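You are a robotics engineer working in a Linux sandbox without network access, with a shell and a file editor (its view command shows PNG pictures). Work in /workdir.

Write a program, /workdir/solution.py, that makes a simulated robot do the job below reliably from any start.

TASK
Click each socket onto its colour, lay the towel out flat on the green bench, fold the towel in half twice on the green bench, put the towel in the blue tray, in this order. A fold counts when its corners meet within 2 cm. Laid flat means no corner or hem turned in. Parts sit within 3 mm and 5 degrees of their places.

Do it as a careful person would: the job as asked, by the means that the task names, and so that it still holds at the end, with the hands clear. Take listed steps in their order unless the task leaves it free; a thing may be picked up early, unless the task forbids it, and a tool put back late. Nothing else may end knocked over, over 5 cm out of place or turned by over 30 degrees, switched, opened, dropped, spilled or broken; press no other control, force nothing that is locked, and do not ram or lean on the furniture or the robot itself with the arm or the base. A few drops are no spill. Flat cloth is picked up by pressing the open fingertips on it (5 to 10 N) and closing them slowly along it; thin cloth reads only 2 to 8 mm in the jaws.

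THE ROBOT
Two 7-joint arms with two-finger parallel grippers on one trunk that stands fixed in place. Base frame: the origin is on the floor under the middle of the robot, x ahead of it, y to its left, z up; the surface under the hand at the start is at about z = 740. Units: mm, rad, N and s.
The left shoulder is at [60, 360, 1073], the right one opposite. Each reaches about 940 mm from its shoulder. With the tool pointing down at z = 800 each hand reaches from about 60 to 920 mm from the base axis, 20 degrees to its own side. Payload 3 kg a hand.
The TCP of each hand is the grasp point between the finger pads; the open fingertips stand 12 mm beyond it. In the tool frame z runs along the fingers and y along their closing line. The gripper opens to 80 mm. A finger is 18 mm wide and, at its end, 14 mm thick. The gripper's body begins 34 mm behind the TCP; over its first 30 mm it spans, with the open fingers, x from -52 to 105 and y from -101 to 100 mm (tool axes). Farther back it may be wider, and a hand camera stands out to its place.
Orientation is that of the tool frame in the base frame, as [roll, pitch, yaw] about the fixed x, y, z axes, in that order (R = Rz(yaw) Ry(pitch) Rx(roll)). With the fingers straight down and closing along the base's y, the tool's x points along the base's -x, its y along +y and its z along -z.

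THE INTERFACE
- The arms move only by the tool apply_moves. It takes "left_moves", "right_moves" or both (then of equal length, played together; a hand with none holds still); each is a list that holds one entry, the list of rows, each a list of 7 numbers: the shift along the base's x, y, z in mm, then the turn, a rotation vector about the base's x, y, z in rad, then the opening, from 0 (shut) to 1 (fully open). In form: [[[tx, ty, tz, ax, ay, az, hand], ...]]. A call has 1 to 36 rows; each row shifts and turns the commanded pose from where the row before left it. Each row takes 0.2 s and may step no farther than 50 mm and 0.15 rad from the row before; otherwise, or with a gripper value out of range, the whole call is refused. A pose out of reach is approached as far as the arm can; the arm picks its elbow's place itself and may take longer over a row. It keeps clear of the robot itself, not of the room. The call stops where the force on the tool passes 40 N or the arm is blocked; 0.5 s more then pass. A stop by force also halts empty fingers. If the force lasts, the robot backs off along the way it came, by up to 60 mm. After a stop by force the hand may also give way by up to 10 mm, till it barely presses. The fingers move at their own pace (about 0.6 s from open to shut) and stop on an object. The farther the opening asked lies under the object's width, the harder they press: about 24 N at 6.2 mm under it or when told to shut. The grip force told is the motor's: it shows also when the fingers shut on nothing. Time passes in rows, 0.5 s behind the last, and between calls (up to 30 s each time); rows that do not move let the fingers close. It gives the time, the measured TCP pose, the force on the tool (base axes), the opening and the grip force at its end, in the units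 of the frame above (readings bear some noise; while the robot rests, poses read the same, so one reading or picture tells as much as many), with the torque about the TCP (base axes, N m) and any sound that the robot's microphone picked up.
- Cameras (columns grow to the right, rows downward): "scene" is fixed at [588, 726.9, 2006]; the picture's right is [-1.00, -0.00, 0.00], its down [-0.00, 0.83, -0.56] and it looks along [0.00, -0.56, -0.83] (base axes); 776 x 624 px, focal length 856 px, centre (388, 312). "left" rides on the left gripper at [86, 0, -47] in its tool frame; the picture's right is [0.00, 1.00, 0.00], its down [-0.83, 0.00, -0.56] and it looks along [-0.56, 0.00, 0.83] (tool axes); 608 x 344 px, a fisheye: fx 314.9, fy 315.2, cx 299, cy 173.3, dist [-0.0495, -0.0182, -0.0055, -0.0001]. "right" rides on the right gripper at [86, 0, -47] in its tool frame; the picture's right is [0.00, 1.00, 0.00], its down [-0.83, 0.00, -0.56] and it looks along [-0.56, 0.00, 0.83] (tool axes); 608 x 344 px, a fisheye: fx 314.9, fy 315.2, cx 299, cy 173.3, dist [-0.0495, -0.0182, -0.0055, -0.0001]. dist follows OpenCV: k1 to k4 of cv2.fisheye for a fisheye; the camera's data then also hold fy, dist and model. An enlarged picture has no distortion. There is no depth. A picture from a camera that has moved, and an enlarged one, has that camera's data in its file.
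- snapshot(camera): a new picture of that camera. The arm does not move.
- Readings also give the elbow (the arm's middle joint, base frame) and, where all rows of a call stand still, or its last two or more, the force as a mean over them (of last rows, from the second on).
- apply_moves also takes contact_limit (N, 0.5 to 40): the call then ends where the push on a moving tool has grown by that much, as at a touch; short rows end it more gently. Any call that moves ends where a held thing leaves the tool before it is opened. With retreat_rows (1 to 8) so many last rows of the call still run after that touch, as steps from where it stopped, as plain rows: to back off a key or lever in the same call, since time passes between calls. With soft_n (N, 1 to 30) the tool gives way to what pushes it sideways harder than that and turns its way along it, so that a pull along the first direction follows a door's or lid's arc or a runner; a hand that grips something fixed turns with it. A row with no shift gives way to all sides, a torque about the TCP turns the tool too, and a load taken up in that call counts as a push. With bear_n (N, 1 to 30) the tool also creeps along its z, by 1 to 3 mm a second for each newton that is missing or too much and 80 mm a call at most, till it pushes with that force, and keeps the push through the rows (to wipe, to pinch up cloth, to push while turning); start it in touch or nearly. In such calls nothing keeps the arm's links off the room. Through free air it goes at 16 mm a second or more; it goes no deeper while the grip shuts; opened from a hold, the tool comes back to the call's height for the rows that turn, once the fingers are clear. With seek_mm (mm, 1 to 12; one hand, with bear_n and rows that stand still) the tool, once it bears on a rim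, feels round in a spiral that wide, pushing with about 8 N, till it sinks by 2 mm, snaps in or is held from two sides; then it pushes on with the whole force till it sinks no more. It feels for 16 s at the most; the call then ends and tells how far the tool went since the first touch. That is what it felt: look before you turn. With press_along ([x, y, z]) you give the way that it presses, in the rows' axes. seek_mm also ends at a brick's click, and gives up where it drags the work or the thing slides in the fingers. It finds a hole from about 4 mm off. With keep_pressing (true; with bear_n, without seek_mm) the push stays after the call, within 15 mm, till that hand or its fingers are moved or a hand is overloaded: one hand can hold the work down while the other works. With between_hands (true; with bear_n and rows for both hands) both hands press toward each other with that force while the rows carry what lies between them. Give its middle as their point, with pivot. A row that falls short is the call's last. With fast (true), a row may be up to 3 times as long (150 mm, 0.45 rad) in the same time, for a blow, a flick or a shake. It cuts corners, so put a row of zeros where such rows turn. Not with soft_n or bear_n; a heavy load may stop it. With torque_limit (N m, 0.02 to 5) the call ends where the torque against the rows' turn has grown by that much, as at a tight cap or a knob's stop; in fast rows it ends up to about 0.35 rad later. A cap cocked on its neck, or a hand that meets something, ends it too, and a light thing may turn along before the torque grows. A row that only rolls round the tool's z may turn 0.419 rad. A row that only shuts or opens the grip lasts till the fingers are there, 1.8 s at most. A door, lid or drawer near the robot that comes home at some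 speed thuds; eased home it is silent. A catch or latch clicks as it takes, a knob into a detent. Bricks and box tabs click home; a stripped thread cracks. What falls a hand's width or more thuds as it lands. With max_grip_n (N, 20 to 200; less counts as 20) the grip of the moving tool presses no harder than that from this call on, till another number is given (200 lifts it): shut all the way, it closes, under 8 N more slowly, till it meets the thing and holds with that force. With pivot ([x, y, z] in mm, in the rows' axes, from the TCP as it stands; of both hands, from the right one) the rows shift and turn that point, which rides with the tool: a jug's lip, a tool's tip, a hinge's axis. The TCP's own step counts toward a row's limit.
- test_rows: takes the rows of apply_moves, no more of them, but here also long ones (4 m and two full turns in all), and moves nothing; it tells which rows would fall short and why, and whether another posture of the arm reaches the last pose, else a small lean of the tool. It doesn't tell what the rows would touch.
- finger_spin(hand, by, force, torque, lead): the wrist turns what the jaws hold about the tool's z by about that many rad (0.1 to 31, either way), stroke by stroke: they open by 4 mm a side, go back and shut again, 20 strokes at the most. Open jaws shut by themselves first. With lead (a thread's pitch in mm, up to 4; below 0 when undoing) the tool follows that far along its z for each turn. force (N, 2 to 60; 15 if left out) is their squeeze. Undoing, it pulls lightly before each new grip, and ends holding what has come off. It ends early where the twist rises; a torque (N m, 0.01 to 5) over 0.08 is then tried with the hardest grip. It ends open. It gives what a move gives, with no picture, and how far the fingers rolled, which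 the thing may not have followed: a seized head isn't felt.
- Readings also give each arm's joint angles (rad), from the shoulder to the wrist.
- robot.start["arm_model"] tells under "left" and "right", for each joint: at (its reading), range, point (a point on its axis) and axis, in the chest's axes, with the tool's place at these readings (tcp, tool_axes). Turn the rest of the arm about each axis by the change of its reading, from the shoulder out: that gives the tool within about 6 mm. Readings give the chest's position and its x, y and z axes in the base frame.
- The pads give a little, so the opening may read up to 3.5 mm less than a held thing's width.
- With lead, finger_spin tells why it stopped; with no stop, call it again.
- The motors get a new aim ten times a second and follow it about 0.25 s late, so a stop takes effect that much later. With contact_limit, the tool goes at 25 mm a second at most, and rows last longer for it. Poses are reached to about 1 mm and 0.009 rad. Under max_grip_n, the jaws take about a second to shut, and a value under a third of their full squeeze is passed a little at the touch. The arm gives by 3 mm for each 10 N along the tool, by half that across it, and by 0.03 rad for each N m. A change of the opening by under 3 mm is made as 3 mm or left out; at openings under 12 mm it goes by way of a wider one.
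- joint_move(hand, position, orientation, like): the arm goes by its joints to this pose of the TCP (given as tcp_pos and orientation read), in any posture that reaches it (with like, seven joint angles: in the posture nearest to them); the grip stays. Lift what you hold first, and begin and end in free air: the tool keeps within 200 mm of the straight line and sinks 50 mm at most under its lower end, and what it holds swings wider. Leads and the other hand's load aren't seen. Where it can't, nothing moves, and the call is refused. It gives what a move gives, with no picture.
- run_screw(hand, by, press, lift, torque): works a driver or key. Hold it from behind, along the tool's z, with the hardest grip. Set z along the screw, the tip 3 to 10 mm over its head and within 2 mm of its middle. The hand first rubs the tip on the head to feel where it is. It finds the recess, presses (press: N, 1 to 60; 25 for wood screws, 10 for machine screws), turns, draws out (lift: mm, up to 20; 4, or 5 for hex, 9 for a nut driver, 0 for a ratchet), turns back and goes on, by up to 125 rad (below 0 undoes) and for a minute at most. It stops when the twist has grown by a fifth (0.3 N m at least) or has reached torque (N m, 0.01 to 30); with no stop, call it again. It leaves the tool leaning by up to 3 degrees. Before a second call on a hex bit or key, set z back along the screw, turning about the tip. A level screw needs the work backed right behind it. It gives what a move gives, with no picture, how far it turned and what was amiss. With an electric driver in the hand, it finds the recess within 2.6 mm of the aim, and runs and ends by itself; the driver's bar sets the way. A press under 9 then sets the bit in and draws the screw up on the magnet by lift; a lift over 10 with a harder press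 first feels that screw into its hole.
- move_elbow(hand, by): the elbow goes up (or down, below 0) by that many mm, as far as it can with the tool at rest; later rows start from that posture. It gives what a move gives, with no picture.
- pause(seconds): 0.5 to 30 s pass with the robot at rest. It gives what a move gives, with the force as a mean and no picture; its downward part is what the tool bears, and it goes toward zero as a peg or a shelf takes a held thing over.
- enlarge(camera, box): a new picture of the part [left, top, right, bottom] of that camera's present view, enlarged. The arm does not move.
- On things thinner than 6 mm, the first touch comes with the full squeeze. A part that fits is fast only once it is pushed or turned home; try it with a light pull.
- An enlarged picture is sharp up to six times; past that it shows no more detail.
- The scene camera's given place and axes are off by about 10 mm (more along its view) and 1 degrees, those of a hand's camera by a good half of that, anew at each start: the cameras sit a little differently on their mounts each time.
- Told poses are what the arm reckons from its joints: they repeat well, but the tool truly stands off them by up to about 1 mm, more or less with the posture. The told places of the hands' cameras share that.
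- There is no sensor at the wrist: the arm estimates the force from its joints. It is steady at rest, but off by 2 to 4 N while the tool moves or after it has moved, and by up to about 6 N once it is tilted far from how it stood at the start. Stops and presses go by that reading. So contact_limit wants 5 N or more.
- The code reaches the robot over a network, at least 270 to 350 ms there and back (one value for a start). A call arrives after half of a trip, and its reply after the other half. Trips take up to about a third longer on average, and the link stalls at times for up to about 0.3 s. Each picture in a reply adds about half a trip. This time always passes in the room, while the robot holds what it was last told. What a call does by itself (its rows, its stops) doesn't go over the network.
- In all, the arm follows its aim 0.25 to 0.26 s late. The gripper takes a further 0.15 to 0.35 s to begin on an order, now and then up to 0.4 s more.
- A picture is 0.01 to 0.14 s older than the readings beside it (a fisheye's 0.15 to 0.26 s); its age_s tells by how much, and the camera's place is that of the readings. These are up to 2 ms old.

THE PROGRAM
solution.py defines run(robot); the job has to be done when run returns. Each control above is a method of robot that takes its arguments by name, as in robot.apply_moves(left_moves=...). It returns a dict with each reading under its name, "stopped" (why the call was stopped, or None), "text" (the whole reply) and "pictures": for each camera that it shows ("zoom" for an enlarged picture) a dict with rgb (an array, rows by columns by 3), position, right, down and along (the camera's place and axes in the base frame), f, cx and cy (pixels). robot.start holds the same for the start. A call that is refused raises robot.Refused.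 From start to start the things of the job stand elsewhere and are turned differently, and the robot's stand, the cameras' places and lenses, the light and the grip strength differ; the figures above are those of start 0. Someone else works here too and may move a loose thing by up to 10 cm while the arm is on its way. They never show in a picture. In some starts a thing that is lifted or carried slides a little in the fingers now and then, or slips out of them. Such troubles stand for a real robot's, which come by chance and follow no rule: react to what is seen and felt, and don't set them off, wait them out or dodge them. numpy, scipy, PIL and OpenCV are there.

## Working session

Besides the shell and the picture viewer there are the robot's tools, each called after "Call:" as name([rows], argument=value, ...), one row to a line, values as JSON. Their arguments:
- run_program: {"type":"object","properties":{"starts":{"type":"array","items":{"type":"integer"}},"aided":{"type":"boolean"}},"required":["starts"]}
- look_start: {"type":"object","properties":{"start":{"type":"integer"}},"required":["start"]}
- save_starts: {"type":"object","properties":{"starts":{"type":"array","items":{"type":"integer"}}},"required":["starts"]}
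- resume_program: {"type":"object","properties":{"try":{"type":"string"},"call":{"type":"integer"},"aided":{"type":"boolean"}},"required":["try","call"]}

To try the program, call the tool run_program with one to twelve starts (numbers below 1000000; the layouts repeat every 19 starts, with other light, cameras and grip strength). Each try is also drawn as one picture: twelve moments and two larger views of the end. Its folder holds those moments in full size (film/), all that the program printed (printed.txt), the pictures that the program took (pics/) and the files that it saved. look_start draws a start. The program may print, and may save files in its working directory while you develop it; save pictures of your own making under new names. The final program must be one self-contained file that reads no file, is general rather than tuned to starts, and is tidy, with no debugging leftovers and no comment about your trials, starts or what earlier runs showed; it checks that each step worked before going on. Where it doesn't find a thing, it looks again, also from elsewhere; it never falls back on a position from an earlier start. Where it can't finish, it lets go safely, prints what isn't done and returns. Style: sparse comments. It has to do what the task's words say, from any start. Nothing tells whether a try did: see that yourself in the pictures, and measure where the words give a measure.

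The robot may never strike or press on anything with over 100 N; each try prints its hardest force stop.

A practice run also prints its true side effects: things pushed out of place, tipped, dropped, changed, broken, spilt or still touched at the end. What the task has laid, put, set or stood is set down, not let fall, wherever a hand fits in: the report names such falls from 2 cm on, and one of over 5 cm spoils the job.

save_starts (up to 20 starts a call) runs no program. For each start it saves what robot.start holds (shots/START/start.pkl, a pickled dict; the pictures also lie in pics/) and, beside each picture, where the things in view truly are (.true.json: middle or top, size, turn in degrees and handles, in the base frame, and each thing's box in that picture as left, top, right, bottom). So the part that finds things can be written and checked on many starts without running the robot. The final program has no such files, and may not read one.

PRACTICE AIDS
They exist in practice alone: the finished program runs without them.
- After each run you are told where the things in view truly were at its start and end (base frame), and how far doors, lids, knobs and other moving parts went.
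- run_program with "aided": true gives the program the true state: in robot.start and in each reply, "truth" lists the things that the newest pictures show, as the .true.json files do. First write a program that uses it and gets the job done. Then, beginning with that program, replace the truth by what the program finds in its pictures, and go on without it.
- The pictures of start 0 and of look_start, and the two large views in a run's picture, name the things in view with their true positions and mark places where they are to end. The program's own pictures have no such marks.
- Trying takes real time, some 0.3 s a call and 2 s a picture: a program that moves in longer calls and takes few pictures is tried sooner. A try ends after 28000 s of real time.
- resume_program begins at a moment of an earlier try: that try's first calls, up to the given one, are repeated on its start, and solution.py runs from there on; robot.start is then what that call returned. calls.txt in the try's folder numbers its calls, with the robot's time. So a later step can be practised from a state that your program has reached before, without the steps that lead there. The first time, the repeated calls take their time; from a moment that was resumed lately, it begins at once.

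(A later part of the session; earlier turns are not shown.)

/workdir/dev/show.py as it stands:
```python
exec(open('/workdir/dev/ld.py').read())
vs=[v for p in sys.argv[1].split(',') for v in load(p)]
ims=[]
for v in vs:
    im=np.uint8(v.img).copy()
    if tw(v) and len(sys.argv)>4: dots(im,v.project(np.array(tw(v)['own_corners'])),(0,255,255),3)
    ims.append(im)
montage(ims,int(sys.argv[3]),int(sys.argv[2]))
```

```bash
cd /workdir; sed -n 196,245p src/80_towel_job.py; cat src/70_cloth.py src/75_tray.py src/90_run.py
```

```text
                arms.move({hand: [(at(p, TOUCH + 20),), (None, None, wide), ()] for hand, (p, _) in station.items()})
                self.touch(station, wide)
            arms.grip(station, [wide, *np.arange(wide, 0, -8), 0, 0, 0], bear_n=7 + more)
            self.tighten(station)
            note("pinched", [arms.width(hand) for hand in station])
            station = {hand: pose for hand, pose in station.items() if hand not in self.holding(widths)}
            if not station:
                return
        raise Trouble("the fingers missed the towel")

    def tighten(self, hands):
        """Fingers that close slowly on cloth may stop before they press; those are shut anew."""
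        for openings, limit in (([0] * 4, 60), ([13, 0, 0], 200)):
            slack = [hand for hand in hands if self.arms.now[hand + "_grip_force"] < 12]
            if slack:
                self.arms.grip(slack, openings, max_grip_n=limit)

    def release(self, hands, ahead, stroke=False):
        """Opens the fingers and takes them up, out of the pleat's way; or first strokes a hem that lies back on top."""
        self.arms.grip(hands, [30])
        poses = {hand: self.arms.pose(hand) for hand in hands}
        shifts = [at(40 * ahead, -6)] if stroke else [at(12 * ahead, 12), at(25 * ahead, 45)]
        self.follow(*(ease({hand: (p + shift, axes) for hand, (p, axes) in poses.items()}) for shift in shifts), step=12)
        self.withdraw(hands)

    def let_go(self):
        """Gets the hands empty and clear after a mishap, laying down what they hold."""
        arms, hands = self.arms, self.holding()
        if len(hands) == 1 and arms.tcp(hands[0])[2] > HOVER:
            try:
                return self.lay_by_one(hands[0])
            except Trouble:
                hands = self.holding()
        if hands:
            inward = max(self.middle[0] - min(arms.tcp(hand)[0] for hand in hands), 0)
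            arms.move({hand: [(arms.tcp(hand) + [inward, 0, 30],), (at(arms.tcp(hand) + [inward, 0, 0], HOVER),)] for hand in hands})
            arms.move({hand: (at(arms.tcp(hand), TOUCH + 10),) for hand in hands}, step=5, contact_limit=9)
        arms.grip(HANDS, [40])
        self.withdraw(HANDS)

    # -- laying it flat

    def lay_flat(self, afresh=False):
        sweeps, stretches, shares, curl_allowed = 0, 0, [0.0] * 2 * afresh, 14.0
        while self.arms.clock < GIVE_UP:
            towel = self.survey()
            shares.append(towel.share)
            placed = self.within_bounds(towel.corners) and np.abs(towel.middle - self.middle).max() < 45 and not afresh
            open_out = placed and towel.is_oblong(0, TOWEL - 15, TOWEL - 15, 30, 70) and towel.astray.max() < 12
            flaps = np.flatnonzero(towel.gaps > (14 if sweeps else 11))
# ---------------------------------------------------------------- seeing the towel

CLOTH = BENCH + 1.5
TOWEL = 372.0


def cloth_evidence(rgb):
    """Positive on the red towel, negative on the green bench and the blue tray."""
    r, g, b = np.moveaxis(rgb, -1, 0)
    red = np.clip((r - np.maximum(g, b)) / (r + g + 12) / 0.08, -1, 1)
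    return np.where(red > 0, red * ramp((g - b) / (np.abs(r - b) + 6), 0.45, 0.3), red)


def largest_part(mask):
    outlines = cv2.findContours(np.uint8(mask), cv2.RETR_EXTERNAL, cv2.CHAIN_APPROX_NONE)[0]
    return max(outlines, key=cv2.contourArea)[:, 0] if outlines else np.zeros((1, 2), np.int32)


def even_outline(points):
    """A closed outline, anticlockwise and smoothed, with a point to each mm."""
    points = gaussian_filter1d(points, 1.5, axis=0, mode="wrap")
    if cv2.contourArea(np.float32(points), True) < 0:
        points = points[::-1]
    points = np.r_[points, points[:1]]
    run = np.r_[0, np.cumsum(np.linalg.norm(np.diff(points, axis=0), axis=1))]
    return np.column_stack([np.interp(np.arange(0, run[-1] + 1e-9), run, points[:, k]) for k in (0, 1)])


class Tip:
    """A place where the towel sticks out; crisp is the chance that it is one of the towel's own corners."""

    def __init__(self, outline, k, crisp):
        self.outline, self.xy, self.crisp = np.roll(outline, -k, 0), outline[k], crisp

    def beside(self, run):
        """The outline's point so far anticlockwise from the tip, and the way out of the towel there."""
        return self.outline[run], -across(unit(self.outline[run + 14] - self.outline[run - 14]))


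class Towel:
    """The towel's footprint: what all views agree that it covers."""

    def __init__(self, views, middle, left_out=(), z=CLOTH, reach=400):
        self.grid = grid = Grid(middle - reach, middle + reach, 1.0)
        self.maps = [view.flatten(grid, z) for view in views]
        self.evidence = np.array([np.where(free > 0.9, cloth_evidence(rgb), 0) for rgb, free in self.maps])
        covered = (self.evidence > 0.5).any(0) & ~(self.evidence < 0).any(0)
        for outline in left_out:
            covered &= ~grid.paint(outline)
        self.outline = even_outline(grid.place(largest_part(cv2.morphologyEx(np.uint8(covered), cv2.MORPH_OPEN, disc(1)))))
        self.mask = grid.paint(self.outline)
        self.share = self.mask.sum() / TOWEL ** 2
        self.middle = grid.xy[self.mask].mean(0)
        if self.share > 0.05:
            self.fit_sides()
            self.measure_lift()

    def measure_lift(self):
        """How far the views differ: along the outline, little at a flat hem; at the corners, as a rough height in mm."""
        disputed = self.grid.xy[(self.evidence > 0.3).any(0) & (self.evidence < -0.3).any(0)]
        self.curls = (np.linalg.norm(self.corners[:, None] - disputed, axis=2) < 35).sum(1) / 40
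        along = unit(np.roll(self.outline, -4, 0) - np.roll(self.outline, 4, 0))
        beyond = self.outline[:, None] - across(along.T).T[:, None] * np.arange(0.5, 14)[:, None]
        column, row = np.moveaxis(np.clip(np.round(self.grid.pixel(beyond)).astype(int), 0, len(self.mask) - 1), -1, 0)
        self.lift = np.sort((self.evidence[:, row, column] > 0).sum(2), axis=0)[-2]

    def fit_sides(self):
        """Fits four straight sides; side k runs anticlockwise from corner k to the next."""
        middle, size, degrees = cv2.minAreaRect(np.float32(self.outline))
        rough = Rectangle(middle, np.radians(degrees), np.array(size) / 2).outline()
        ways = unit(np.roll(rough, -1, 0) - rough)
        self.nearest = np.array([(self.outline - c) @ across(w) for c, w in zip(rough, ways)]).argmin(0)
        lines = []
        for k in range(4):
            points = self.outline[self.nearest == k]
            points = points if len(points) > 20 else np.linspace(rough[k], rough[(k + 1) % 4], 9)
            vx, vy, x, y = cv2.fitLine(np.float32(points), cv2.DIST_L1, 0, 0.01, 0.01).ravel()
            along = np.array([vx, vy]) * np.sign(ways[k] @ [vx, vy])
            lines.append((-across(along), np.array([x, y])) if along @ ways[k] > 0.9 else (-across(ways[k]), rough[k]))
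        self.normals = np.array([normal for normal, _ in lines], float)
        offsets = np.array([normal @ point for normal, point in lines])
        self.corners = np.array([np.linalg.solve(self.normals[[k - 1, k]], offsets[[k - 1, k]]) for k in range(4)])
        self.lengths = np.linalg.norm(np.roll(self.corners, -1, 0) - self.corners, axis=1)
        self.gaps = np.linalg.norm(self.corners[:, None] - self.outline, axis=2).min(1)
        astray = np.abs(self.outline @ self.normals.T - offsets).min(1)
        astray *= (np.linalg.norm(self.outline[:, None] - self.corners, axis=2) > np.clip(1.6 * self.gaps + 10, 45, 110)).all(1)
        self.astray = np.array([astray[self.nearest == k].max(initial=0) for k in range(4)])

    def facing(self, direction):
        """The side that looks most nearly this way."""
        return int((self.normals @ direction).argmax())

    def on_side(self, k):
        """The outline's point at the middle of a side."""
        k %= 4
        aim = (self.corners[k] + self.corners[(k + 1) % 4]) / 2
        near = self.outline[np.argsort(np.linalg.norm(self.outline - aim, axis=1))[:25]]
        return aim + self.normals[k] * np.median((near - aim) @ self.normals[k])

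    def is_oblong(self, k, length, breadth, slack, gap):
        """Whether it is a clean rectangle whose side k has this length."""
        return (np.abs(np.roll(self.lengths, -k) - [length, breadth] * 2).max() < slack
                and max(self.gaps.max(), self.astray.max()) < gap)

    def corner_tip(self, k):
        return Tip(self.outline, int(np.linalg.norm(self.outline - self.corners[k % 4], axis=1).argmin()), 1.0)

    def tips(self):
        def angles(reach):
            ahead, behind = (np.roll(self.outline, n, 0) - self.outline for n in (-reach, reach))
            return (np.arctan2(behind[:, 1], behind[:, 0]) - np.arctan2(ahead[:, 1], ahead[:, 0])) % (2 * np.pi)

        close, angle, wide = angles(8), angles(22), angles(45)
        found = []
        for k in np.flatnonzero((angle == minimum_filter1d(angle, 41, mode="wrap")) & (angle < 2.6)):
            lift = max(self.lift.take(k + side * np.arange(6, 41), mode="wrap").mean() for side in (-1, 1))
            odds = 3.8 - 2.8 * max(close[k] - 1.9, 0) - 1.1 * abs(wide[k] - 1.6) - 1.6 * np.log1p(lift)
            found.append(Tip(self.outline, k, 1 / (1 + np.exp(-odds))))
        return found

    def still_at(self, view, xy):
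        """Whether a new picture shows the outline round a place as it was."""
        rgb, free = view.flatten(self.grid, CLOTH)
        seen = (free > 0.9) & (np.linalg.norm(self.grid.xy - xy, axis=2) < 50)
        evidence = cloth_evidence(rgb[seen])
        return np.where(self.mask[seen], evidence < -0.3, evidence > 0.3).sum() < 0.1 * seen.sum() + 50


# ---------------------------------------------------------------- the tray

TRAY = np.array([130.0, 130.0])
RIM = BENCH + 30


class Tray:
    """The tray, which the right hand slides aside for the towel's sake and later back."""

    def __init__(self, arms):
        self.arms = arms
        self.place = None
        self.moved, self.turned = np.zeros(2), 0.0

    def overlook(self, xy, yaw=0.9, pitch=0.4, radius=520):
        arms = self.arms
        p, axes = arms.viewpoint("right", at(xy, BENCH), yaw, pitch, 430)
        arms.move({"right": [(at(arms.tcp("right"), max(arms.tcp("right")[2], BENCH + 150)),), (p, axes, 80)]})
        return arms.look("right", at(xy, BENCH), radius)

    def find(self, xy):
        for shift in ((0, 0), (0, -200), (200, 0), (0, 300)):
            spot = np.array(xy) + shift
            for _ in range(3):
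                view = self.overlook(spot)
                grid = Grid(spot - 420, spot + 420, 3.0)
                rgb, free = view.flatten(grid, RIM)
                place, score = grid.find_rectangle((likeness(rgb, 5) - bench_likeness(rgb)) * free, TRAY,
                                                   np.radians(np.arange(-45, 45, 1.0)))
                note("tray", place.middle, place.angle * 57.3, score)
                if score < 0.22:
                    break
                if norm(place.middle - spot) < 90 and score > 0.35:
                    self.place = place
                    return view
                spot = place.middle
        raise Trouble("the tray was not found")

    def has_strayed(self, views, grid):
        """Whether the pictures show much of the tray's blue away from its place."""
        maps = [view.flatten(grid, BENCH + 5) for view in views]
        blue = sum(likeness(rgb, 5) * free for rgb, free in maps) / (sum(free for _, free in maps) + 0.3)
        return ((blue > 0.6) & (self.place.outside(grid.xy) > 20)).sum() * grid.cell ** 2 > 3000

    def slide(self, shift, turn):
        """Slides it, then looks how far it went; tries again if that is not near enough."""
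        arms = self.arms
        goal = self.moved + shift, self.turned + turn
        for _ in range(4):
            shift, turn, before = goal[0] - self.moved, goal[1] - self.turned, self.place
            if norm(shift) < 15 and abs(turn) < 0.12:
                return
            try:
                held = self.pull(shift, turn)
            except Trouble as trouble:
                note("TROUBLE", trouble)
                held = False
            arms.grip(["right"], [26])
            arms.rise("right", RIM + 100)
            self.find(before.middle + held * shift)
            arms.straighten("right")
            if held:
                self.moved = self.moved + self.place.middle - before.middle
                self.turned += turn + wrap(4 * (self.place.angle - before.angle - turn)) / 4
        raise Trouble("the tray could not be slid into place")

    def pull(self, shift, turn):
        """Takes the tray by a wall and pulls it along; tells whether the wall was in the fingers."""
        arms, place = self.arms, self.place
        paths = []
        for normal, side in product(np.r_[place.axes.T, -place.axes.T], (1, -1)):
            arm, yaw = at(normal * (TRAY[0] - 2), 0), heading(normal) + side * np.pi / 2
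            paths.append([(at(place.middle + t * shift, RIM - 6) + rot(t * t * turn * UP) @ arm, tool(yaw + t * t * turn))
                          for t in np.linspace(0, 1, 6)])
        path = min(paths, key=lambda path: max(abs(skeleton("right", *pose)[1] - 500) / 50
                                               + wrist_angle("right", pose[0], lean_and_yaw("right", *pose)[3])[1] for pose in path))
        p, axes = path[0]
        arms.go("right", (p + 120 * UP, axes, 26), (p + 30 * UP,))
        if arms.move({"right": (p,)}, step=5, contact_limit=9):
            return False
        arms.grip(["right"], [0] * 3)
        note("wall", arms.width("right"))
        if arms.width("right") < 0.8:
            return False
        arms.move({"right": [(p + UP, axes) for p, axes in path[1:]]}, step=15)
        return True


# ---------------------------------------------------------------- the job

def run(robot):
    arms = Arms(robot)
    sockets = SocketJob(arms)
    try:
        sockets.run()
    except Trouble as trouble:
        print(f"Not done: the sockets ({trouble}) and the towel.")
    else:
        towel = TowelJob(arms, sockets.rail, sockets.board)
        for name, step in (("the towel", towel.run), ("putting the tray back", towel.return_tray)):
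            try:
                step()
            except Trouble as trouble:
                print(f"Not done: {name} ({trouble}).")
    arms.park(*HANDS)
```

```bash
cd /workdir; cat src/50_arms.py; cat dev/hooks.py; cat dev/pk.py
```

```text
# ---------------------------------------------------------------- the arms

def bearing(hand, p):
    return heading([p[0] - 60, p[1] - 360 * SIDE[hand]])


def wrist_angle(hand, p, yaw):
    """The yaw as the wrist would turn to it, and how far that is from the middle of its range."""
    middle = bearing(hand, p) - 0.785 * SIDE[hand]
    return middle + wrap(yaw - middle), abs(wrap(yaw - middle))


def lean_and_yaw(hand, p, axes):
    lean = turn_between(-UP, axes[:, 2])
    return np.r_[lean, wrist_angle(hand, p, heading(-(rot(-lean) @ axes)[:, 0]))[0]]


def skeleton(hand, p, axes):
    """Balls (x, y, z, radius) that stand for an arm with its elbow up, and how far its wrist is from its shoulder."""
    shoulder = np.array([60.0, 360 * SIDE[hand], 1073])
    flange = p - 207 * axes[:, 2]
    wrist = flange + 88 * unit(np.cross(axes[:, 2], np.cross(shoulder - flange, axes[:, 2])))
    span = norm(wrist - shoulder)
    along = np.clip((span ** 2 + 327 ** 2 - 393 ** 2) / (2 * span), -327, 327)
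    frame = frame_along(wrist - shoulder, UP)
    elbow = shoulder + frame @ [np.sqrt(327 ** 2 - along ** 2), 0, along]
    limbs = ((p + axes @ [0, -75, -65], p + axes @ [0, 75, -65], 32), (p, p + axes @ [85, 0, -80], 30),
             (p - 130 * axes[:, 2], p - 230 * axes[:, 2], 55), (flange, wrist, 62), (wrist, elbow, 72), (elbow, shoulder, 70))
    return np.concatenate([np.c_[np.linspace(a, b, 8), [radius] * 8] for a, b, radius in limbs]), span


def in_reach(hand, p, axes, margin=0.0):
    return 228 + margin < skeleton(hand, p, axes)[1] < 703 - margin


def eased(hand, p, axes):
    """The pose, leaned as little as will do, so that the wrist is neither too far from the shoulder nor too near."""
    hinge = at(across(way(bearing(hand, p))), 0)
    for lean in sorted(np.arange(-0.7, 0.71, 0.05), key=abs):
        if 245 < skeleton(hand, p, rot(lean * hinge) @ axes)[1] < 690:
            return p, rot(lean * hinge) @ axes
    return p, axes


def arms_apart(poses):
    """The least distance between the arms at these poses."""
    a, b = (skeleton(hand, *poses[hand][:2])[0] for hand in HANDS)
    return (np.linalg.norm(a[:, None, :3] - b[:, :3], axis=2) - a[:, 3:] - b[:, 3]).min()


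def clearance(p, axes, opening, obstacles):
    """The least distance of the gripper from the bench and from a cloud of points."""
    gap = opening / 2
    boxes = np.array([[[-9, gap, -20], [9, gap + 15, 12.5]], [[-13, gap, -34], [13, gap + 30, -17]],
                      [[-24, 0, -150], [24, 102, -34]], [[-52, 0, -150], [-24, 50, -49]],
                      [[24, 0, -150], [96, 30, -50]], [[24, 0, -150], [106, 30, -62]]])
    local = (obstacles - p) @ axes
    local[:, 1] = np.abs(local[:, 1])
    outside = np.maximum(np.maximum(boxes[:, :1] - local, local - boxes[:, 1:]), 0)
    corners = np.concatenate([box_corners(low * [1, 0, 1] - high * [0, 1, 0], high) for low, high in boxes])
    return min(np.linalg.norm(outside, axis=2).min(initial=99), (p + corners @ axes.T)[:, 2].min() - BENCH + 3)


class Arms:
    """Both arms and the cameras. A goal is (position, axes, opening in mm); None or nothing keeps what is."""

    def __init__(self, robot):
        self.robot, self.now = robot, robot.start
        self.opening = {hand: min(80.0, self.width(hand)) for hand in HANDS}
        self.mounts = {camera: np.zeros(6) for camera in ("scene",) + HANDS}
        self.eyes = {}
        for hand in HANDS:
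            p, axes = self.pose(hand)
            eye, eye_axes = camera_pose(robot.start["pictures"][hand])
            self.eyes[hand] = (axes.T @ (eye - p), axes.T @ eye_axes)

    @property
    def clock(self):
        return self.now["clock"]

    def pose(self, hand):
        return self.tcp(hand), Rotation.from_euler("xyz", self.now[hand + "_orientation"]).as_matrix()

    def tcp(self, hand):
        return np.array(self.now[hand + "_tcp_pos"], float)

    def width(self, hand):
        return self.now[hand + "_gripper_width"]

    def plan(self, goals, step):
        goals = {hand: g if isinstance(g, list) else [g] for hand, g in goals.items()}
        state = {hand: (*self.pose(hand), self.opening[hand]) for hand in goals}
        rows = {hand: [] for hand in goals}
        for legs in zip(*goals.values()):
            spans, steps = {}, 1
            for hand, leg in zip(goals, legs):
                old = state[hand]
                new = state[hand] = tuple(o if n is None else n for o, n in zip(old, (*leg, None, None, None)))
                a, b = lean_and_yaw(hand, *old[:2]), lean_and_yaw(hand, *new[:2])
                spans[hand] = (new[0] - old[0], a, b)
                steps = max(steps, norm(new[0] - old[0]) / step, (norm(b[:3] - a[:3]) + abs(b[3] - a[3])) / 0.14)
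            steps = int(np.ceil(steps))
            for hand, (shift, a, b) in spans.items():
                turns = [rot(q[:3]) @ tool(q[3]) for q in np.linspace(a, b, steps + 1)]
                rows[hand] += [[*shift / steps, *rotvec(s @ r.T), state[hand][2] / 80] for r, s in zip(turns, turns[1:])]
        return rows

    def play(self, rows, **options):
        """Plays the rows; gives the reason if they were stopped."""
        for first in range(0, len(next(iter(rows.values()))), 36):
            part = {hand: [[float(x) for x in row] for row in r[first:first + 36]] for hand, r in rows.items()}
            self.now = self.robot.apply_moves(**{hand + "_moves": [r] for hand, r in part.items()}, **options)
            self.opening.update({hand: 80 * r[-1][6] for hand, r in part.items()})
            if self.now["stopped"]:
                return self.now["stopped"]
        return None

    def move(self, goals, step=45.0, **options):
        return self.play(self.plan(goals, step), **options)

    def go(self, hand, *goals, step=45.0):
        """A move of one hand that has to arrive."""
        self.travel({hand: list(goals)}, step)

    def travel(self, goals, step=45.0):
        ends = {hand: [goal[0] for goal in legs if goal[0] is not None][-1] for hand, legs in goals.items()}
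        for _ in range(2):
            stopped = self.move(goals, step)
            miss = max(norm(self.tcp(hand) - end) for hand, end in ends.items())
            if stopped or miss < 3 or miss > 20:
                break
            goals = {hand: (end,) for hand, end in ends.items()}
        if stopped or miss > 6:
            raise Trouble(f"a hand did not get through: {stopped or 'out of reach'}")

    def grip(self, hands, openings, **options):
        return self.play({hand: [[0] * 6 + [o / 80] for o in openings] for hand in hands}, **options)

    def wait(self, seconds):
        self.now = self.robot.pause(seconds=seconds)

    def reaches(self, hand, *goals):
        """Whether the last goal is in reach by way of the others."""
        steps = np.array(self.plan({hand: list(goals)}, 45.0)[hand])
        rows = []
        for part in np.array_split(steps, min(len(steps), 36)):
            turn = np.linalg.multi_dot([np.eye(3)] + [rot(row[3:6]) for row in part[::-1]])
            rows.append([float(x) for x in (*part[:, :3].sum(0), *rotvec(turn), 1)])
        try:
            return "would fall short" not in self.robot.test_rows(**{hand + "_moves": [rows]})["text"]
        except self.robot.Refused:
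            return False

    def rise(self, hand, z):
        if self.tcp(hand)[2] < z:
            self.move({hand: (at(self.tcp(hand), z),)})

    def park(self, *hands):
        """Takes hands up and aside, out of each other's way."""
        self.move({hand: [(at(self.tcp(hand), max(self.tcp(hand)[2], BENCH + 150)),),
                          (at((400, 560 * SIDE[hand]), BENCH + 330), tool(), 80)] for hand in hands})

    def straighten(self, hand):
        """Brings an arm whose elbow has wandered back to the upright posture; the hand has to be in free air."""
        p, axes = self.pose(hand)
        joints, side, aim = self.now[hand + "_joint angles"], SIDE[hand], bearing(hand, p)
        elbow = skeleton(hand, p, axes)[0][39, :3]
        if norm(elbow - self.now[hand + "_elbow"]) < 60 and abs(joints[2]) < 1.2:
            return
        lean = np.arctan2((elbow[:2] - [60, 360 * side]) @ way(aim), elbow[2] - 1073) - 0.255
        like = [-side * aim, lean, 0, joints[3], 0, np.pi - lean - joints[3], side * (lean_and_yaw(hand, p, axes)[3] - aim)]
        try:
            self.now = self.robot.joint_move(hand=hand, position=p.tolist(), orientation=self.now[hand + "_orientation"],
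                                             like=[float(q) for q in like])
        except self.robot.Refused as refused:
            note("REFUSED", refused)
            self.now = self.robot.move_elbow(hand=hand, by=300)
        note("straightened", hand, np.array(joints), np.array(self.now[hand + "_joint angles"]), norm(elbow - self.now[hand + "_elbow"]))

    def viewpoint(self, hand, point, yaw, pitch, distance):
        """The pose from which the hand's camera looks straight at a point."""
        axes = tool(yaw, pitch)
        eye, eye_axes = self.eyes[hand]
        return point - axes @ (eye + distance * eye_axes[:, 2]), axes

    def look(self, camera, point, radius):
        """An enlarged picture of a ball round a point, with the fingers marked as hiding what is behind them."""
        picture = self.robot.start["pictures"][camera]
        eye, eye_axes = camera_pose(picture)
        if camera in HANDS:
            p, axes = self.pose(camera)
            eye, eye_axes = p + axes @ self.eyes[camera][0], axes @ self.eyes[camera][1]
        q = (point - eye) @ eye_axes
        off = np.arctan2(norm(q[:2]), q[2])
        off = off * (1 + picture["dist"][0] * off ** 2) if camera in HANDS else np.tan(off)
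        size = np.array(picture["rgb"].shape[1::-1])
        half = picture["f"] * np.arctan2(radius, norm(q))
        middle = np.clip([picture["cx"], picture["cy"]] + picture["f"] * off * unit(q[:2]), 10, size - 10)
        box = np.r_[np.maximum(middle - half, 0), np.minimum(middle + half, size)]
        reply = self.robot.enlarge(camera=camera, box=[int(b) for b in box])
        view = View(reply["pictures"]["zoom"], camera, self.mounts[camera])
        if camera in HANDS:
            gap, margin = self.width(camera) / 2, 0.5 if self.mounts[camera].any() else 6.0
            finger = np.r_[box_corners([-9 - margin, gap - margin, -20], [9 + margin, gap + 15 + margin, 12 + margin]),
                           box_corners([-14, gap + 10, -40], [14, gap + 36, -34])]
            for side in (1, -1):
                view.hide(p + finger * [1, side, 1] @ axes.T)
        return view




# ======== development hooks
import pickle as _pk, time as _time, traceback as _tb
_LOG = open('log.txt', 'w'); _N = [0, 0]; _T0 = _time.time()
def _fmt(x):
    if isinstance(x, np.ndarray): return str(np.round(x.astype(float), 2 if np.abs(x).max(initial=0) < 4 else 1).tolist()).replace(' ', '')
    if isinstance(x, (float, np.floating)): return '%.2f' % x
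    if isinstance(x, (list, tuple)): return '(' + ' '.join(_fmt(y) for y in x) + ')'
    return str(x)
def note(*a): print(*[_fmt(x) for x in a], file=_LOG, flush=True)
class _Spy:
    def __init__(s, r): s._r = r; s.start = r.start; s.Refused = r.Refused; s.truth = r.start.get('truth'); s.pic = None
    def __getattr__(s, name):
        def call(**kw):
            out = getattr(s._r, name)(**kw); _N[0] += 1
            if out.get('clock',0)>globals().get('HARD_CAP',1e9): raise KeyboardInterrupt('HARD CAP')
            if out.get('truth'): s.truth = out['truth']
            if name == 'enlarge': s.pic = out['pictures']['zoom']
            elif name == 'test_rows': note('  #%d test' % _N[0], out['text'][:260].replace('\n', ' '))
            else:
                hs = [h for h in HANDS if h + '_moves' in kw or kw.get('hand') == h] or HANDS
                note('  #%d t=%.0f' % (_N[0], out['clock']), name if name != 'apply_moves' else len(kw[hs[0] + '_moves'][0]), {k: v for k, v in kw.items() if 'moves' not in k} or '',
                     *[(h[0], np.array(out[h + '_tcp_pos']), np.round(out[h + '_wrist_force']).astype(int).tolist(), out[h + '_gripper_width'], round(out[h + '_grip_force'])) for h in hs],
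                     (out['stopped'] or '')[:150], out.get('heard', '') or '',
                     *['| ' + l[:300] for l in out['text'].split('\n') if l.strip() and not l.startswith(('clock', 'left_', 'right_', 'chest', 'left joints', 'right joints', 'stopped', 'heard', 'truth'))][:3])
            return out
        return call
_look = Arms.look
def _look2(self, camera, point, radius):
    import sys
    v = _look(self, camera, point, radius); _N[1] += 1; v.name = 'v%03d_%s' % (_N[1], sys._getframe(1).f_code.co_name.strip('<>'))
    pic = dict(self.robot.pic); pic['rgb'] = cv2.imencode('.png', pic['rgb'])[1]
    _pk.dump(dict(pic=pic, camera=camera, mount=self.mounts[camera].copy(), free=np.packbits(v.free > 0.5), truth=self.robot.truth,
                  now={k: x for k, x in self.now.items() if k not in ('pictures', 'arm_model')}), open(v.name + '.pkl', 'wb'))
    note('  #%d %s %s' % (_N[0], v.name, camera))
    return v
Arms.look = _look2
_run = run
def run(robot):
    try: _run(_Spy(robot))
    except KeyboardInterrupt: note('HARD CAP')
    except Exception: note(_tb.format_exc()); print(_tb.format_exc()[-400:])
    note('real time', _time.time() - _T0)
exec(open('/workdir/dev/ld.py').read())
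import re
def one(run,n):
    return load(f'{run}/v{n:03d}_*')[0]
def corners(run,n): return np.array(tw(one(run,n))['own_corners'])
def offs(C,u,v):
    P=np.c_[C[:,:2]@u,C[:,:2]@v]; P-=P.mean(0); D=np.linalg.norm(C[:,None]-C,axis=2)
    return 'u %s v %s z %s max %d pairs %d'%(P[:,0].round().astype(int),P[:,1].round().astype(int),(C[:,2]-740).astype(int),D.max(),max(D[0,1],D[2,3],D[0,3],D[1,2]))
for d in sorted(glob.glob('/workdir/runs/'+sys.argv[1])):
    run=os.path.basename(d); L=open(d+'/log.txt').read().split('\n')
    last=0; flat=None; st=None
    for i,l in enumerate(L):
        m=re.search(r' v(\d+)_',l)
        if m: last=int(m.group(1))
        if l.startswith('## fold 1'): flat=last; st=None
        if l.startswith('## fold 2'):
            C0=corners(run,flat); C=corners(run,last); B=np.argsort(C0[:,0])[:2]; T=np.argsort(C0[:,0])[2:]
            B=B[np.argsort(C[B,0])]; T=T[np.argsort(C[T,0])]; st=1; pin=[]; strip=C
        if l.startswith('pinched') and st: pin.append(l[8:])
        if l.startswith('STATE') and st==1:
            st=None
            if len(pin)!=1 and len(sys.argv)<3: continue
            C=corners(run,last); order=[T[0],B[0],B[1],T[1]]
            if C[T[0],2]+C[B[0],2]<0: pass
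            P=towel_of([one(run,n) for n in range(last-3,last+1)]); k=P.facing(SECOND_LAY); u=-P.normals[k]; v=P.normals[(k+1)%4]
            print(run[9:],last,*pin,offs(C[order],u,v),P.lengths.round().astype(int),P.gaps.round().astype(int)); st=2
        if l.startswith('IN TRAY') and st==2:
            C=corners(run,last); P=Towel([one(run,last-1),one(run,last)],mid_of([one(run,last)]),z=CLOTH+5); k=P.facing([0,-1]); u=-P.normals[k]; v=P.normals[(k+1)%4]
            print('      tray',offs(C[order],u,v),P.lengths.round().astype(int),P.gaps.round().astype(int)); st=None
```

```bash
cd /workdir; ls -la dev/*.py | awk '{print $5,$8,$9}' | tr '\n' ';'; echo; grep -l -i -E "diag|corner_grab|centre corner" dev/x*.py; for r in $(ls runs | grep -E "^0(4[5-9]|[5-7][0-9])" | cut -d_ -f1 | uniq); do d=$(ls -d runs/${r}_* | head -1); echo "$r n=$(ls -d runs/${r}_* | wc -l) $(grep -h VARIANT runs/${r}_*/log.txt | head -2 | tr '\n' ' ' | cut -c1-170)"; done
```

```text
2285 19:18 dev/a1.py;271 19:20 dev/a2.py;603 15:12 dev/ap.py;3678 03:54 dev/base.py;1412 19:54 dev/br.py;1559 12:04 dev/corn.py;423 20:25 dev/crop.py;1348 12:12 dev/curl.py;1568 19:23 dev/dry.py;287 19:23 dev/ed.py;1198 15:07 dev/f2.py;1559 20:04 dev/hang.py;1459 20:07 dev/hang2.py;2762 17:21 dev/hooks.py;1423 21:31 dev/ih.py;708 20:11 dev/k1.py;1865 08:49 dev/layouts.py;1274 12:10 dev/lays.py;2917 08:43 dev/ld.py;676 10:26 dev/mix.py;470 18:47 dev/mkst.py;2712 20:50 dev/mock.py;624 03:52 dev/mont.py;9114 08:42 dev/old_80.py;65 21:32 dev/p.py;348 09:35 dev/pics.py;1850 15:10 dev/pk.py;1604 18:40 dev/pk2.py;1621 17:49 dev/q.py;1650 17:09 dev/q2.py;444 15:04 dev/red.py;311 12:39 dev/show.py;108325 20:08 dev/solution_prev.py;32005 20:33 dev/st408.py;1844 15:20 dev/state.py;752 15:20 dev/stub.py;586 12:01 dev/sv.py;34750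 21:32 dev/t.py;788 06:24 dev/tab.py;4108 04:34 dev/x1.py;1728 08:10 dev/x10.py;542 10:39 dev/x11.py;1522 09:36 dev/x12.py;1151 10:16 dev/x13.py;1673 10:24 dev/x14.py;888 10:27 dev/x15.py;760 10:35 dev/x16.py;6981 11:24 dev/x17.py;102 12:13 dev/x18.py;396 04:41 dev/x2.py;329 12:43 dev/x20.py;2842 17:24 dev/x21.py;2078 15:29 dev/x22.py;682 15:37 dev/x23.py;1794 17:38 dev/x24.py;1341 17:50 dev/x25.py;5771 19:11 dev/x26.py;689 19:24 dev/x27.py;5464 18:56 dev/x28.py;1485 20:22 dev/x29.py;88 04:45 dev/x3.py;1676 20:27 dev/x30.py;1688 20:33 dev/x31.py;1560 20:36 dev/x32.py;1675 20:39 dev/x33.py;1419 20:43 dev/x34.py;1890 06:02 dev/x4.py;303 20:53 dev/x40.py;1953 21:32 dev/x41.py;1285 05:51 dev/x5.py;1950 06:30 dev/x6.py;284 07:34 dev/x7.py;1842 07:19 dev/x8.py;255 08:25 dev/x9.py;4712 04:04 dev/x_core.py;630 05:39 dev/xc.py;13611 08:28 dev/xp.py;894 06:30 dev/xr.py;727 08:42 dev/xt.py;
dev/x26.py
dev/x4.py
dev/x6.py
dev/x8.py
dev/x_core.py
dev/xp.py
045 n=1 
046 n=1 
047 n=12 
048 n=1 VARIANT {'kind': 'roll', 'S': 19, 'E': 11, 'roll': 0.25} 
049 n=1 VARIANT {'W': 66, 'N': 8, 'tilt': 0.04, 'go': 1} 
050 n=12 
051 n=1 VARIANT {'kind': 'hard', 'E': 10, 'roll': 0.08, 'W': 76, 'M': 12} 
052 n=1 VARIANT {'kind': 'first', 'E': 5, 'roll': 0.2, 'W': 60, 'V': 60, 'h': 70, 'in': 12, 'tilt': 0.0} 
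053 n=1 VARIANT {'kind': 'first', 'E': 7, 'roll': 0.2, 'W': 52, 'V': 52, 'h': 45, 'in': 8, 'tilt': 0.0, 'lay': 1} 
054 n=1 VARIANT {'kind': 'first', 'E': 6, 'roll': 0.2, 'W': 60, 'V': 68, 'h': 62, 'tilt': 0, 'see': 0, 'lay': 1, 'in': 10} 
055 n=1 VARIANT {'W': 56, 'tents': [(50, 6, 0), (70, 12, 0), (70, 12, 0.25), (90, 18, 0.25), (110, 26, 0.25), (110, 26, 0.45), (130, 36, 0.45), (150, 46, 0.45)]} 
056 n=1 VARIANT {'W': 56, 'L': 14, 'V': 76, 'h': 68, 'i': 11, 't': 0.05, 'z': 6, 'lay': 1} 
057 n=12 VARIANT 60 56 VARIANT 68 56 
058 n=1 VARIANT {'strip': 1, 'W': 56, 'lift': [(0, 12), (40, 20)], 'path': ((-260, 25), (-170, 60), (-70, 60), (20, 40), (44, 14))} /workdir/runs/058_start408 
059 n=1 VARIANT {'order': [1, 2, 3, 0], 'corner': 1, 'W': 60, 'lift': [(0, 12), (30, 25)], 'path': ((-230, 50), (-130, 60), (0, 60), (70, 40), (105, 14))} /workdir/runs/059_start
060 n=1 VARIANT {'order': [1, 2, 3, 0], 'corner': 1, 'W': 60, 'lift': [(0, 12), (30, 25)], 'path': ((-230, 50), (-130, 60), (0, 60), (70, 40), (105, 14))} /workdir/runs/060_start
061 n=1 VARIANT {'W': 52, 'in': 24, 'pin': 8, 'tilt': 0.03, 'pull': 18, 'N': 6, 'n': 2} 
062 n=1 VARIANT {'order': [1, 2, 3, 0], 'corner': 1, 'side': 20, 'W': 54, 'lift': [(0, 12), (30, 25)], 'path': ((-230, 60), (-130, 80), (0, 80), (70, 50), (105, 14))} /workdir/ru
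063 n=1 VARIANT {'order': [1, 2, 3, 0], 'hang': 1, 'W': 56, 'lift': [(0, 12), (-10, 70), (-50, 140), (-70, 200)], 'path': ((-190, 190), (-150, 160), (-100, 135), (-60, 105), (-25
064 n=1 VARIANT {'order': [1, 2, 3, 0], 'W': 38, 'lift': [(0, 8), (40, 12)], 'path': ((-240, 14), (-160, 42), (-90, 42), (20, 30), (58, 12)), 'looks': (1, 3, 4, 5)} /workdir/runs
065 n=1 VARIANT {'order': [1, 2, 3, 0], 'W': 78, 'stops': (54, 32), 'lift': [(0, 8), (40, 12)], 'path': ((-240, 14), (-160, 45), (-90, 45), (10, 30), (38, 12)), 'looks': (1, 4)} 
066 n=1 VARIANT {'order': [1, 2, 3, 0], 'W': 78, 'lift': [(0, 8), (40, 15)], 'path': ((-250, 25), (-175, 66), (-80, 66), (10, 42), (40, 14)), 'looks': (1, 3, 4, 5)} /workdir/runs
067 n=1 VARIANT {'order': [1, 2, 3, 0], 'W': 78, 'settle': 45, 'lift': [(0, 8), (10, 15)], 'path': ((-250, 25), (-175, 66), (-80, 66), (10, 42), (40, 14)), 'looks': (3,)} /workdi
068 n=12 VARIANT (6 2) 56 VARIANT (6 2) 70 
069 n=1 
070 n=1 
071 n=1 VARIANT ({'W': 0, 'in': 25, 'from': 42, 'pull': 10, 'N': 2} {'W': 0, 'in': 25, 'from': 42, 'pull': 10, 'N': 2} {'W': 0, 'in': 25, 'from': 35, 'pull': 10, 'up': 3}) 
072 n=1 VARIANT ({'W': 0, 'in': 25, 'from': 42, 'pull': 10, 'z': 8} {'W': 0, 'in': 25, 'from': 42, 'pull': 10, 'z': 6} {'W': 0, 'in': 25, 'from': 35, 'pull': 10, 'z': 6, 'N': 3} 
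073 n=1 VARIANT ({'W': 16, 'in': 25, 'from': 12, 'z': 7} {'W': 16, 'in': 25, 'from': 32, 'z': 7} {'W': 16, 'in': 25, 'from': 52, 'z': 7} {'W': 16, 'in': 25, 'from': 72, 'z': 7} {
074 n=1 VARIANT {'W': 78, 'u': 0, 'v': 0, 'turn': 1.5707963267948966, 'to': 22, 'N': 6, 'lift': 85, 'tray': 1} 
075 n=1 
076 n=1 
077 n=1 VARIANT {'W': 50, 'in': 55, 'from': 50, 'N': 3, 'steps': (20, 6, 6, 6, 6, -25)} 
078 n=12 
079 n=1 VARIANT {'W': 78, 'tilt': 0.04, 'beyond': 5, 'N': 9, 'stages': (78, 62, 46, 30, 0)} grep: runs/069_*/log.txt: No such file or directory
grep: runs/070_*/log.txt: No such file or directory
```

```bash
cd /workdir; grep -n -E "MOVED|v1(5[5-9]|6[0-9]|7[0-2])_|STATE|##" runs/078_start449/log.txt | tail -40 | cut -c1-200; python3 dev/show.py '078_start449/v159*,078_start449/v16*reach*,078_start449/v16*genexpr*' 400 3
```

```text
727:STATE 0.99 open 1.00 z [1, 1, 1, 20] d [371, 375, 370, 368, 524, 525] [366.1,363.8,371.4,373.3] [10.8,2.9,0.5,2.0] [1.9,4.8,2.1,3.4] [9.1,14.3,16.8,6.5]
728:## fold 1
749:STATE 0.51 open 0.52 z [1, 2, 2, 1] d [1, 372, 6, 373, 370, 374] [187.1,376.2,189.3,371.3] [5.1,0.6,3.4,6.6] [1.07,1.34,1.09,2.34] [6.3,6.3,11.4,6.7]
750:## fold 2
753:  #542 v155_genexpr right
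754:MOVED
757:  #545 v156_views_round left
758:  #546 v157_views_round right
760:  #548 v158_views_round left
761:  #549 v159_views_round right
762:STATE 0.51 open 0.52 z [1, 2, 2, 1] d [1, 372, 6, 373, 370, 374] [187.1,375.2,189.3,371.5] [5.8,0.6,3.1,6.7] [1.33,1.18,1.2,2.55] [7.2,6.7,12.1,6.6]
763:## fold 2
765:  #551 v160_genexpr left
766:  #552 v161_genexpr right
767:MOVED
770:  #555 v162_views_round left
771:  #556 v163_views_round right
773:  #558 v164_views_round left
774:  #559 v165_views_round right
775:STATE 0.51 open 0.52 z [1, 2, 2, 1] d [1, 372, 6, 373, 370, 374] [186.9,376.1,189.7,371.3] [5.5,0.5,3.3,7.1] [1.36,1.34,1.3,2.36] [7.1,7.0,11.9,6.0]
776:## fold 2
778:  #561 v166_genexpr left
779:  #562 v167_genexpr right
780:MOVED
783:  #565 v168_views_round left
784:  #566 v169_views_round right
786:  #568 v170_views_round left
787:  #569 v171_views_round right
790:STATE 0.51 open 0.52 z [1, 2, 2, 1] d [1, 372, 6, 373, 370, 374] [187.0,376.8,189.5,371.9] [6.0,0.5,3.6,6.4] [1.56,1.17,1.25,2.65] [7.0,6.6,12.2,5.8]
795:  #574 v172_views_round left
800:STATE 0.51 open 0.52 z [1, 2, 2, 1] d [1, 372, 6, 373, 370, 374] [187.1,376.8,189.5,371.3] [5.2,0.3,3.5,6.6] [1.39,1.18,1.46,2.75] [5.6,5.5,10.6,6.8]
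801:## drag right [679.0,-3.0] [80.0,0.0]
813:STATE 0.51 open 0.52 z [1, 2, 2, 1] d [1, 374, 5, 375, 373, 377] [187.4,374.3,188.9,375.1] [6.7,0.7,2.6,7.4] [0.74,1.56,1.04,2.14] [6.2,5.0,10.1,7.4]
814:## by one left [445.2,13.5] 0.70 0:184
834:STATE 0.30 open 0.33 z [1, 3, 2, 1] d [18, 289, 87, 211, 298, 201] [115.6,349.3,211.4,312.4] [27.0,3.1,93.5,27.0] [15.6,39.7,19.4,16.7] [13.7,6.6,0.0,6.6]
835:## drag left [611.0,65.0] [80.0,0.0]
847:STATE 0.35 open 0.36 z [1, 4, 7, 1] d [19, 296, 87, 218, 305, 209] [75.0,333.3,227.7,418.3] [23.4,29.4,8.6,68.1] [9.4,27.9,1.5,21.8] [19.4,5.8,12.1,0.0]
848:## spread -1 (([415.7,137.2] 0.33 1:125) ([621.7,-107.6] 0.63 3:123))
870:STATE 0.50 open 0.50 z [3, 10, 1, 17] d [91, 375, 64, 328, 368, 324] [196.5,374.9,182.2,368.1] [17.0,1.6,28.6,8.6] [2.6,5.1,3.4,4.3] [18.5,6.4,1.5,21.2]
871:## by one right [632.8,-238.4] 0.75 2:5
```

View /workdir/dev/v.png

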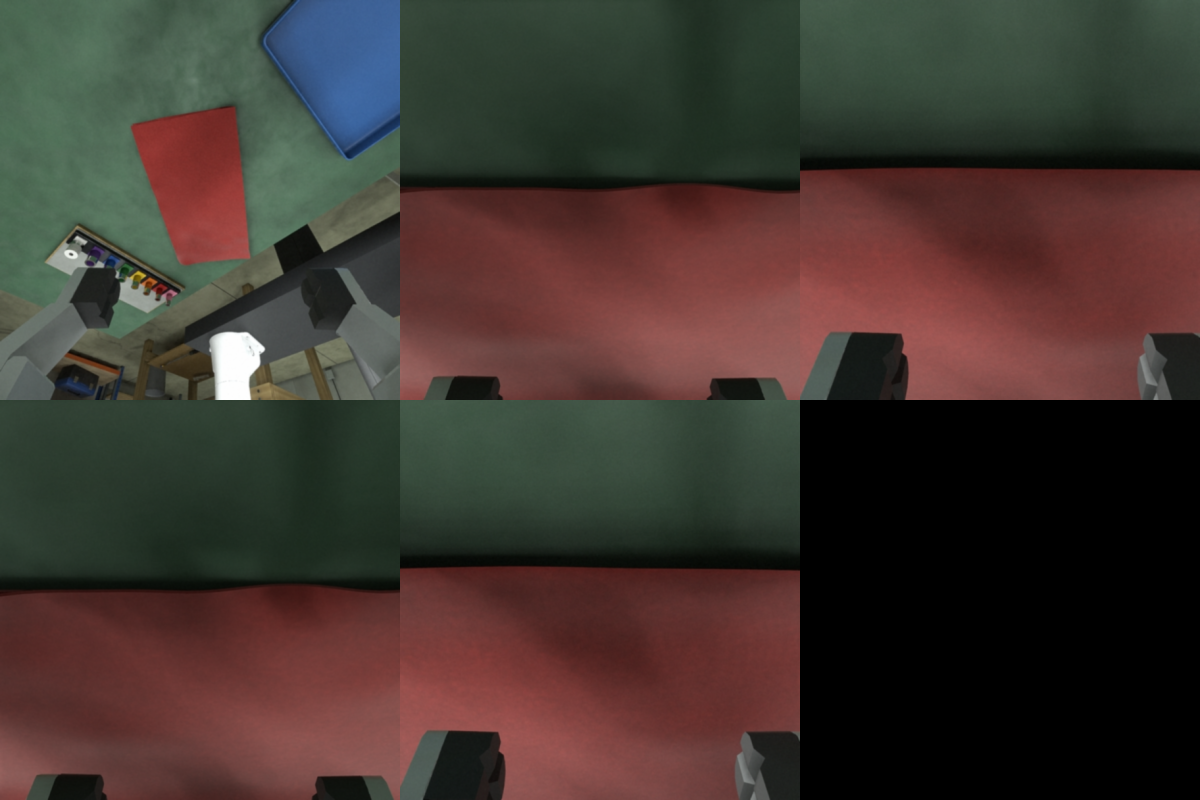

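```bash
cd /workdir; for r in 059 060 062 063 064 074; do echo "== $r"; grep -v -E "^  #" runs/${r}_*/log.txt | cut -c1-170 | head -14; done
```

```text
== 059
RESUMED 050_start408:127 370.80
VARIANT {'order': [1, 2, 3, 0], 'corner': 1, 'W': 60, 'lift': [(0, 12), (30, 25)], 'path': ((-230, 50), (-130, 60), (0, 60), (70, 40), (105, 14))} /workdir/runs/059_start
BENCH u (-7 1 -1 -10) v (5 1 -1 3) z (5 5 1 1) max 12
wall 2.80
tray [560.0,-519.0] -45.00 0.89
straightened right [1.06,-0.02,-1.28,2.03,-0.39,1.32,-0.98] [0.76,-0.01,-0.99,2.03,-0.38,1.32,-0.98] 6.60
spine 3.80 60 v003_scoop open 0.23 z [1, 5, 5, 1] d [5, 8, 4, 9, 12, 8]
scooped v004_layers L4-L3 0 L1-L2 -2 L3-L2 0 max 12 z (5 5 1 1) w 29.70
Traceback (most recent call last):
  File "solution.py", line 2160, in run
    try: _run(_Spy(robot))
         ~~~~^^^^^^^^^^^^^
  File "solution.py", line 2119, in run
    (tow3 if P.get('corner') else tow2)(job,packet,P)
== 060
RESUMED 050_start408:127 370.80
VARIANT {'order': [1, 2, 3, 0], 'corner': 1, 'W': 60, 'lift': [(0, 12), (30, 25)], 'path': ((-230, 50), (-130, 60), (0, 60), (70, 40), (105, 14))} /workdir/runs/060_start
BENCH u (-7 1 -1 -10) v (5 1 -1 3) z (5 5 1 1) max 12
wall 2.80
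tray [560.0,-519.0] -45.00 0.88
straightened right [1.07,-0.02,-1.29,2.03,-0.39,1.32,-0.98] [0.5,-0.01,-0.72,2.03,-0.38,1.31,-0.99] 5.66
spine 3.80 60 v003_scoop open 0.23 z [1, 5, 5, 1] d [6, 8, 4, 10, 12, 8]
scooped v004_layers L4-L3 0 L1-L2 -2 L3-L2 1 max 12 z (5 5 1 1) w 3.80
at 0 v006_layers L4-L3 0 L1-L2 -2 L3-L2 1 max 12 z (5 5 1 1) w 3.50
at 1 v007_layers L4-L3 0 L1-L2 -2 L3-L2 -2 max 12 z (5 5 1 1) w 3.50
at 2 v008_layers L4-L3 -1 L1-L2 -1 L3-L2 -1 max 11 z (5 5 1 1) w 3.50
at 3 v009_layers L4-L3 -1 L1-L2 -2 L3-L2 -5 max 14 z (5 5 1 1) w 3.50
at 4 v010_layers L4-L3 1 L1-L2 2 L3-L2 -6 max 21 z (44 44 45 35) w 3.50
at 5 v011_layers L4-L3 -1 L1-L2 0 L3-L2 -9 max 20 z (11 10 5 5) w 3.50
== 062
RESUMED 050_start408:127 370.80
VARIANT {'order': [1, 2, 3, 0], 'corner': 1, 'side': 20, 'W': 54, 'lift': [(0, 12), (30, 25)], 'path': ((-230, 60), (-130, 80), (0, 80), (70, 50), (105, 14))} /workdir/ru
BENCH u (-7 1 -1 -10) v (5 1 -1 3) z (5 5 1 1) max 12
wall 2.80
tray [563.0,-519.0] -45.00 0.88
straightened right [1.07,-0.01,-1.29,2.03,-0.38,1.32,-0.98] [0.62,-0.01,-0.84,2.03,-0.38,1.32,-0.99] 7.16
spine 8.40 54 v003_scoop open 0.23 z [1, 5, 4, 1] d [4, 9, 3, 10, 11, 10]
scooped v004_layers L4-L3 -4 L1-L2 -2 L3-L2 0 max 11 z (5 4 1 1) w 8.40
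at 0 v006_layers L4-L3 -4 L1-L2 -1 L3-L2 0 max 11 z (5 4 1 1) w 8.00
at 1 v007_layers L4-L3 -4 L1-L2 -1 L3-L2 -4 max 15 z (6 5 1 1) w 8.00
at 2 v008_layers L4-L3 -4 L1-L2 -2 L3-L2 -6 max 15 z (6 5 1 1) w 8.00
at 3 v009_layers L4-L3 -5 L1-L2 -1 L3-L2 -6 max 15 z (6 5 1 1) w 8.00
at 4 v010_layers L4-L3 -9 L1-L2 -1 L3-L2 -5 max 19 z (39 37 40 44) w 8.00
at 5 v011_layers L4-L3 -10 L1-L2 0 L3-L2 -8 max 20 z (11 10 6 5) w 8.00
== 063
RESUMED 050_start408:127 370.80
VARIANT {'order': [1, 2, 3, 0], 'hang': 1, 'W': 56, 'lift': [(0, 12), (-10, 70), (-50, 140), (-70, 200)], 'path': ((-190, 190), (-150, 160), (-100, 135), (-60, 105), (-25
BENCH u (-7 1 -1 -10) v (5 1 -1 3) z (5 5 1 1) max 12
spine 14.70 56 v002_scoop open 0.23 z [1, 5, 6, 1] d [4, 9, 5, 9, 11, 9]
scooped v003_layers L4-L3 -3 L1-L2 -4 L3-L2 0 max 11 z (5 6 1 1) w 14.70
at 1 v005_layers L4-L3 -9 L1-L2 -4 L3-L2 -1 max 15 z (5 6 1 1) w 12.90
at 3 v006_layers L4-L3 -13 L1-L2 8 L3-L2 2 max 76 z (72 53 45 38) w 12.90
at 5 v007_layers L4-L3 -14 L1-L2 2 L3-L2 2 max 53 z (28 9 2 1) w 12.90
at 7 v008_layers L4-L3 -14 L1-L2 -1 L3-L2 28 max 42 z (14 1 1 2) w 12.90
at 9 v009_layers L4-L3 -9 L1-L2 -15 L3-L2 0 max 36 z (11 18 14 15) w 12.90
TRAY u (-16 0 0 2) v (0 0 0 -32) z (9 10 5 5) max 36
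real time 85.02
== 064
RESUMED 050_start408:127 370.80
VARIANT {'order': [1, 2, 3, 0], 'W': 38, 'lift': [(0, 8), (40, 12)], 'path': ((-240, 14), (-160, 42), (-90, 42), (20, 30), (58, 12)), 'looks': (1, 3, 4, 5)} /workdir/runs
BENCH u (-7 1 -1 -10) v (5 1 -1 3) z (5 5 1 1) max 12
spine 14.00 38 v002_scoop open 0.25 z [1, 5, 5, 1] d [5, 8, 4, 8, 11, 8]
scooped v003_layers L4-L3 -2 L1-L2 -4 L3-L2 1 max 11 z (5 5 1 1) w 14.00
at 1 v005_layers L4-L3 -11 L1-L2 -5 L3-L2 1 max 16 z (5 6 1 1) w 3.10
at 3 v006_layers L4-L3 -10 L1-L2 -4 L3-L2 0 max 16 z (5 6 1 1) w 3.10
at 4 v007_layers L4-L3 -11 L1-L2 -4 L3-L2 0 max 18 z (5 6 1 1) w 3.10
at 5 v008_layers L4-L3 5 L1-L2 1 L3-L2 0 max 20 z (18 36 34 32) w 3.10
TRAY u (-19 0 0 1) v (11 1 -1 2) z (8 11 7 5) max 22
real time 73.95
== 074
RESUMED 050_start408:127 370.80
VARIANT {'W': 78, 'u': 0, 'v': 0, 'turn': 1.5707963267948966, 'to': 22, 'N': 6, 'lift': 85, 'tray': 1}
BENCH v001_uv u (-6 1 -1 -10) v (6 0 0 5) z (5 5 1 1) max 12 w 79.40
PINCHED v002_uv u (-16 0 0 -8) v (1 0 0 6) z (6 6 1 1) max 16 w 21.00
LIFTED v004_uv u (-22 0 0 -8) v (-1 0 0 6) z (6 6 1 1) max 22 w 23.10
OVER v006_uv u (-20 0 0 -4) v (10 0 0 9) z (6 6 1 1) max 22 w 23.10
DOWN v007_uv u (-20 0 0 -4) v (10 0 0 9) z (6 6 1 1) max 22 w 23.10
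OPENED v008_uv u (-20 0 0 -4) v (10 0 0 9) z (6 6 1 1) max 22 w 40.20
END v010_uv u (-20 0 0 -4) v (10 0 0 9) z (6 6 1 1) max 22 w 78.00
real time 59.62
```

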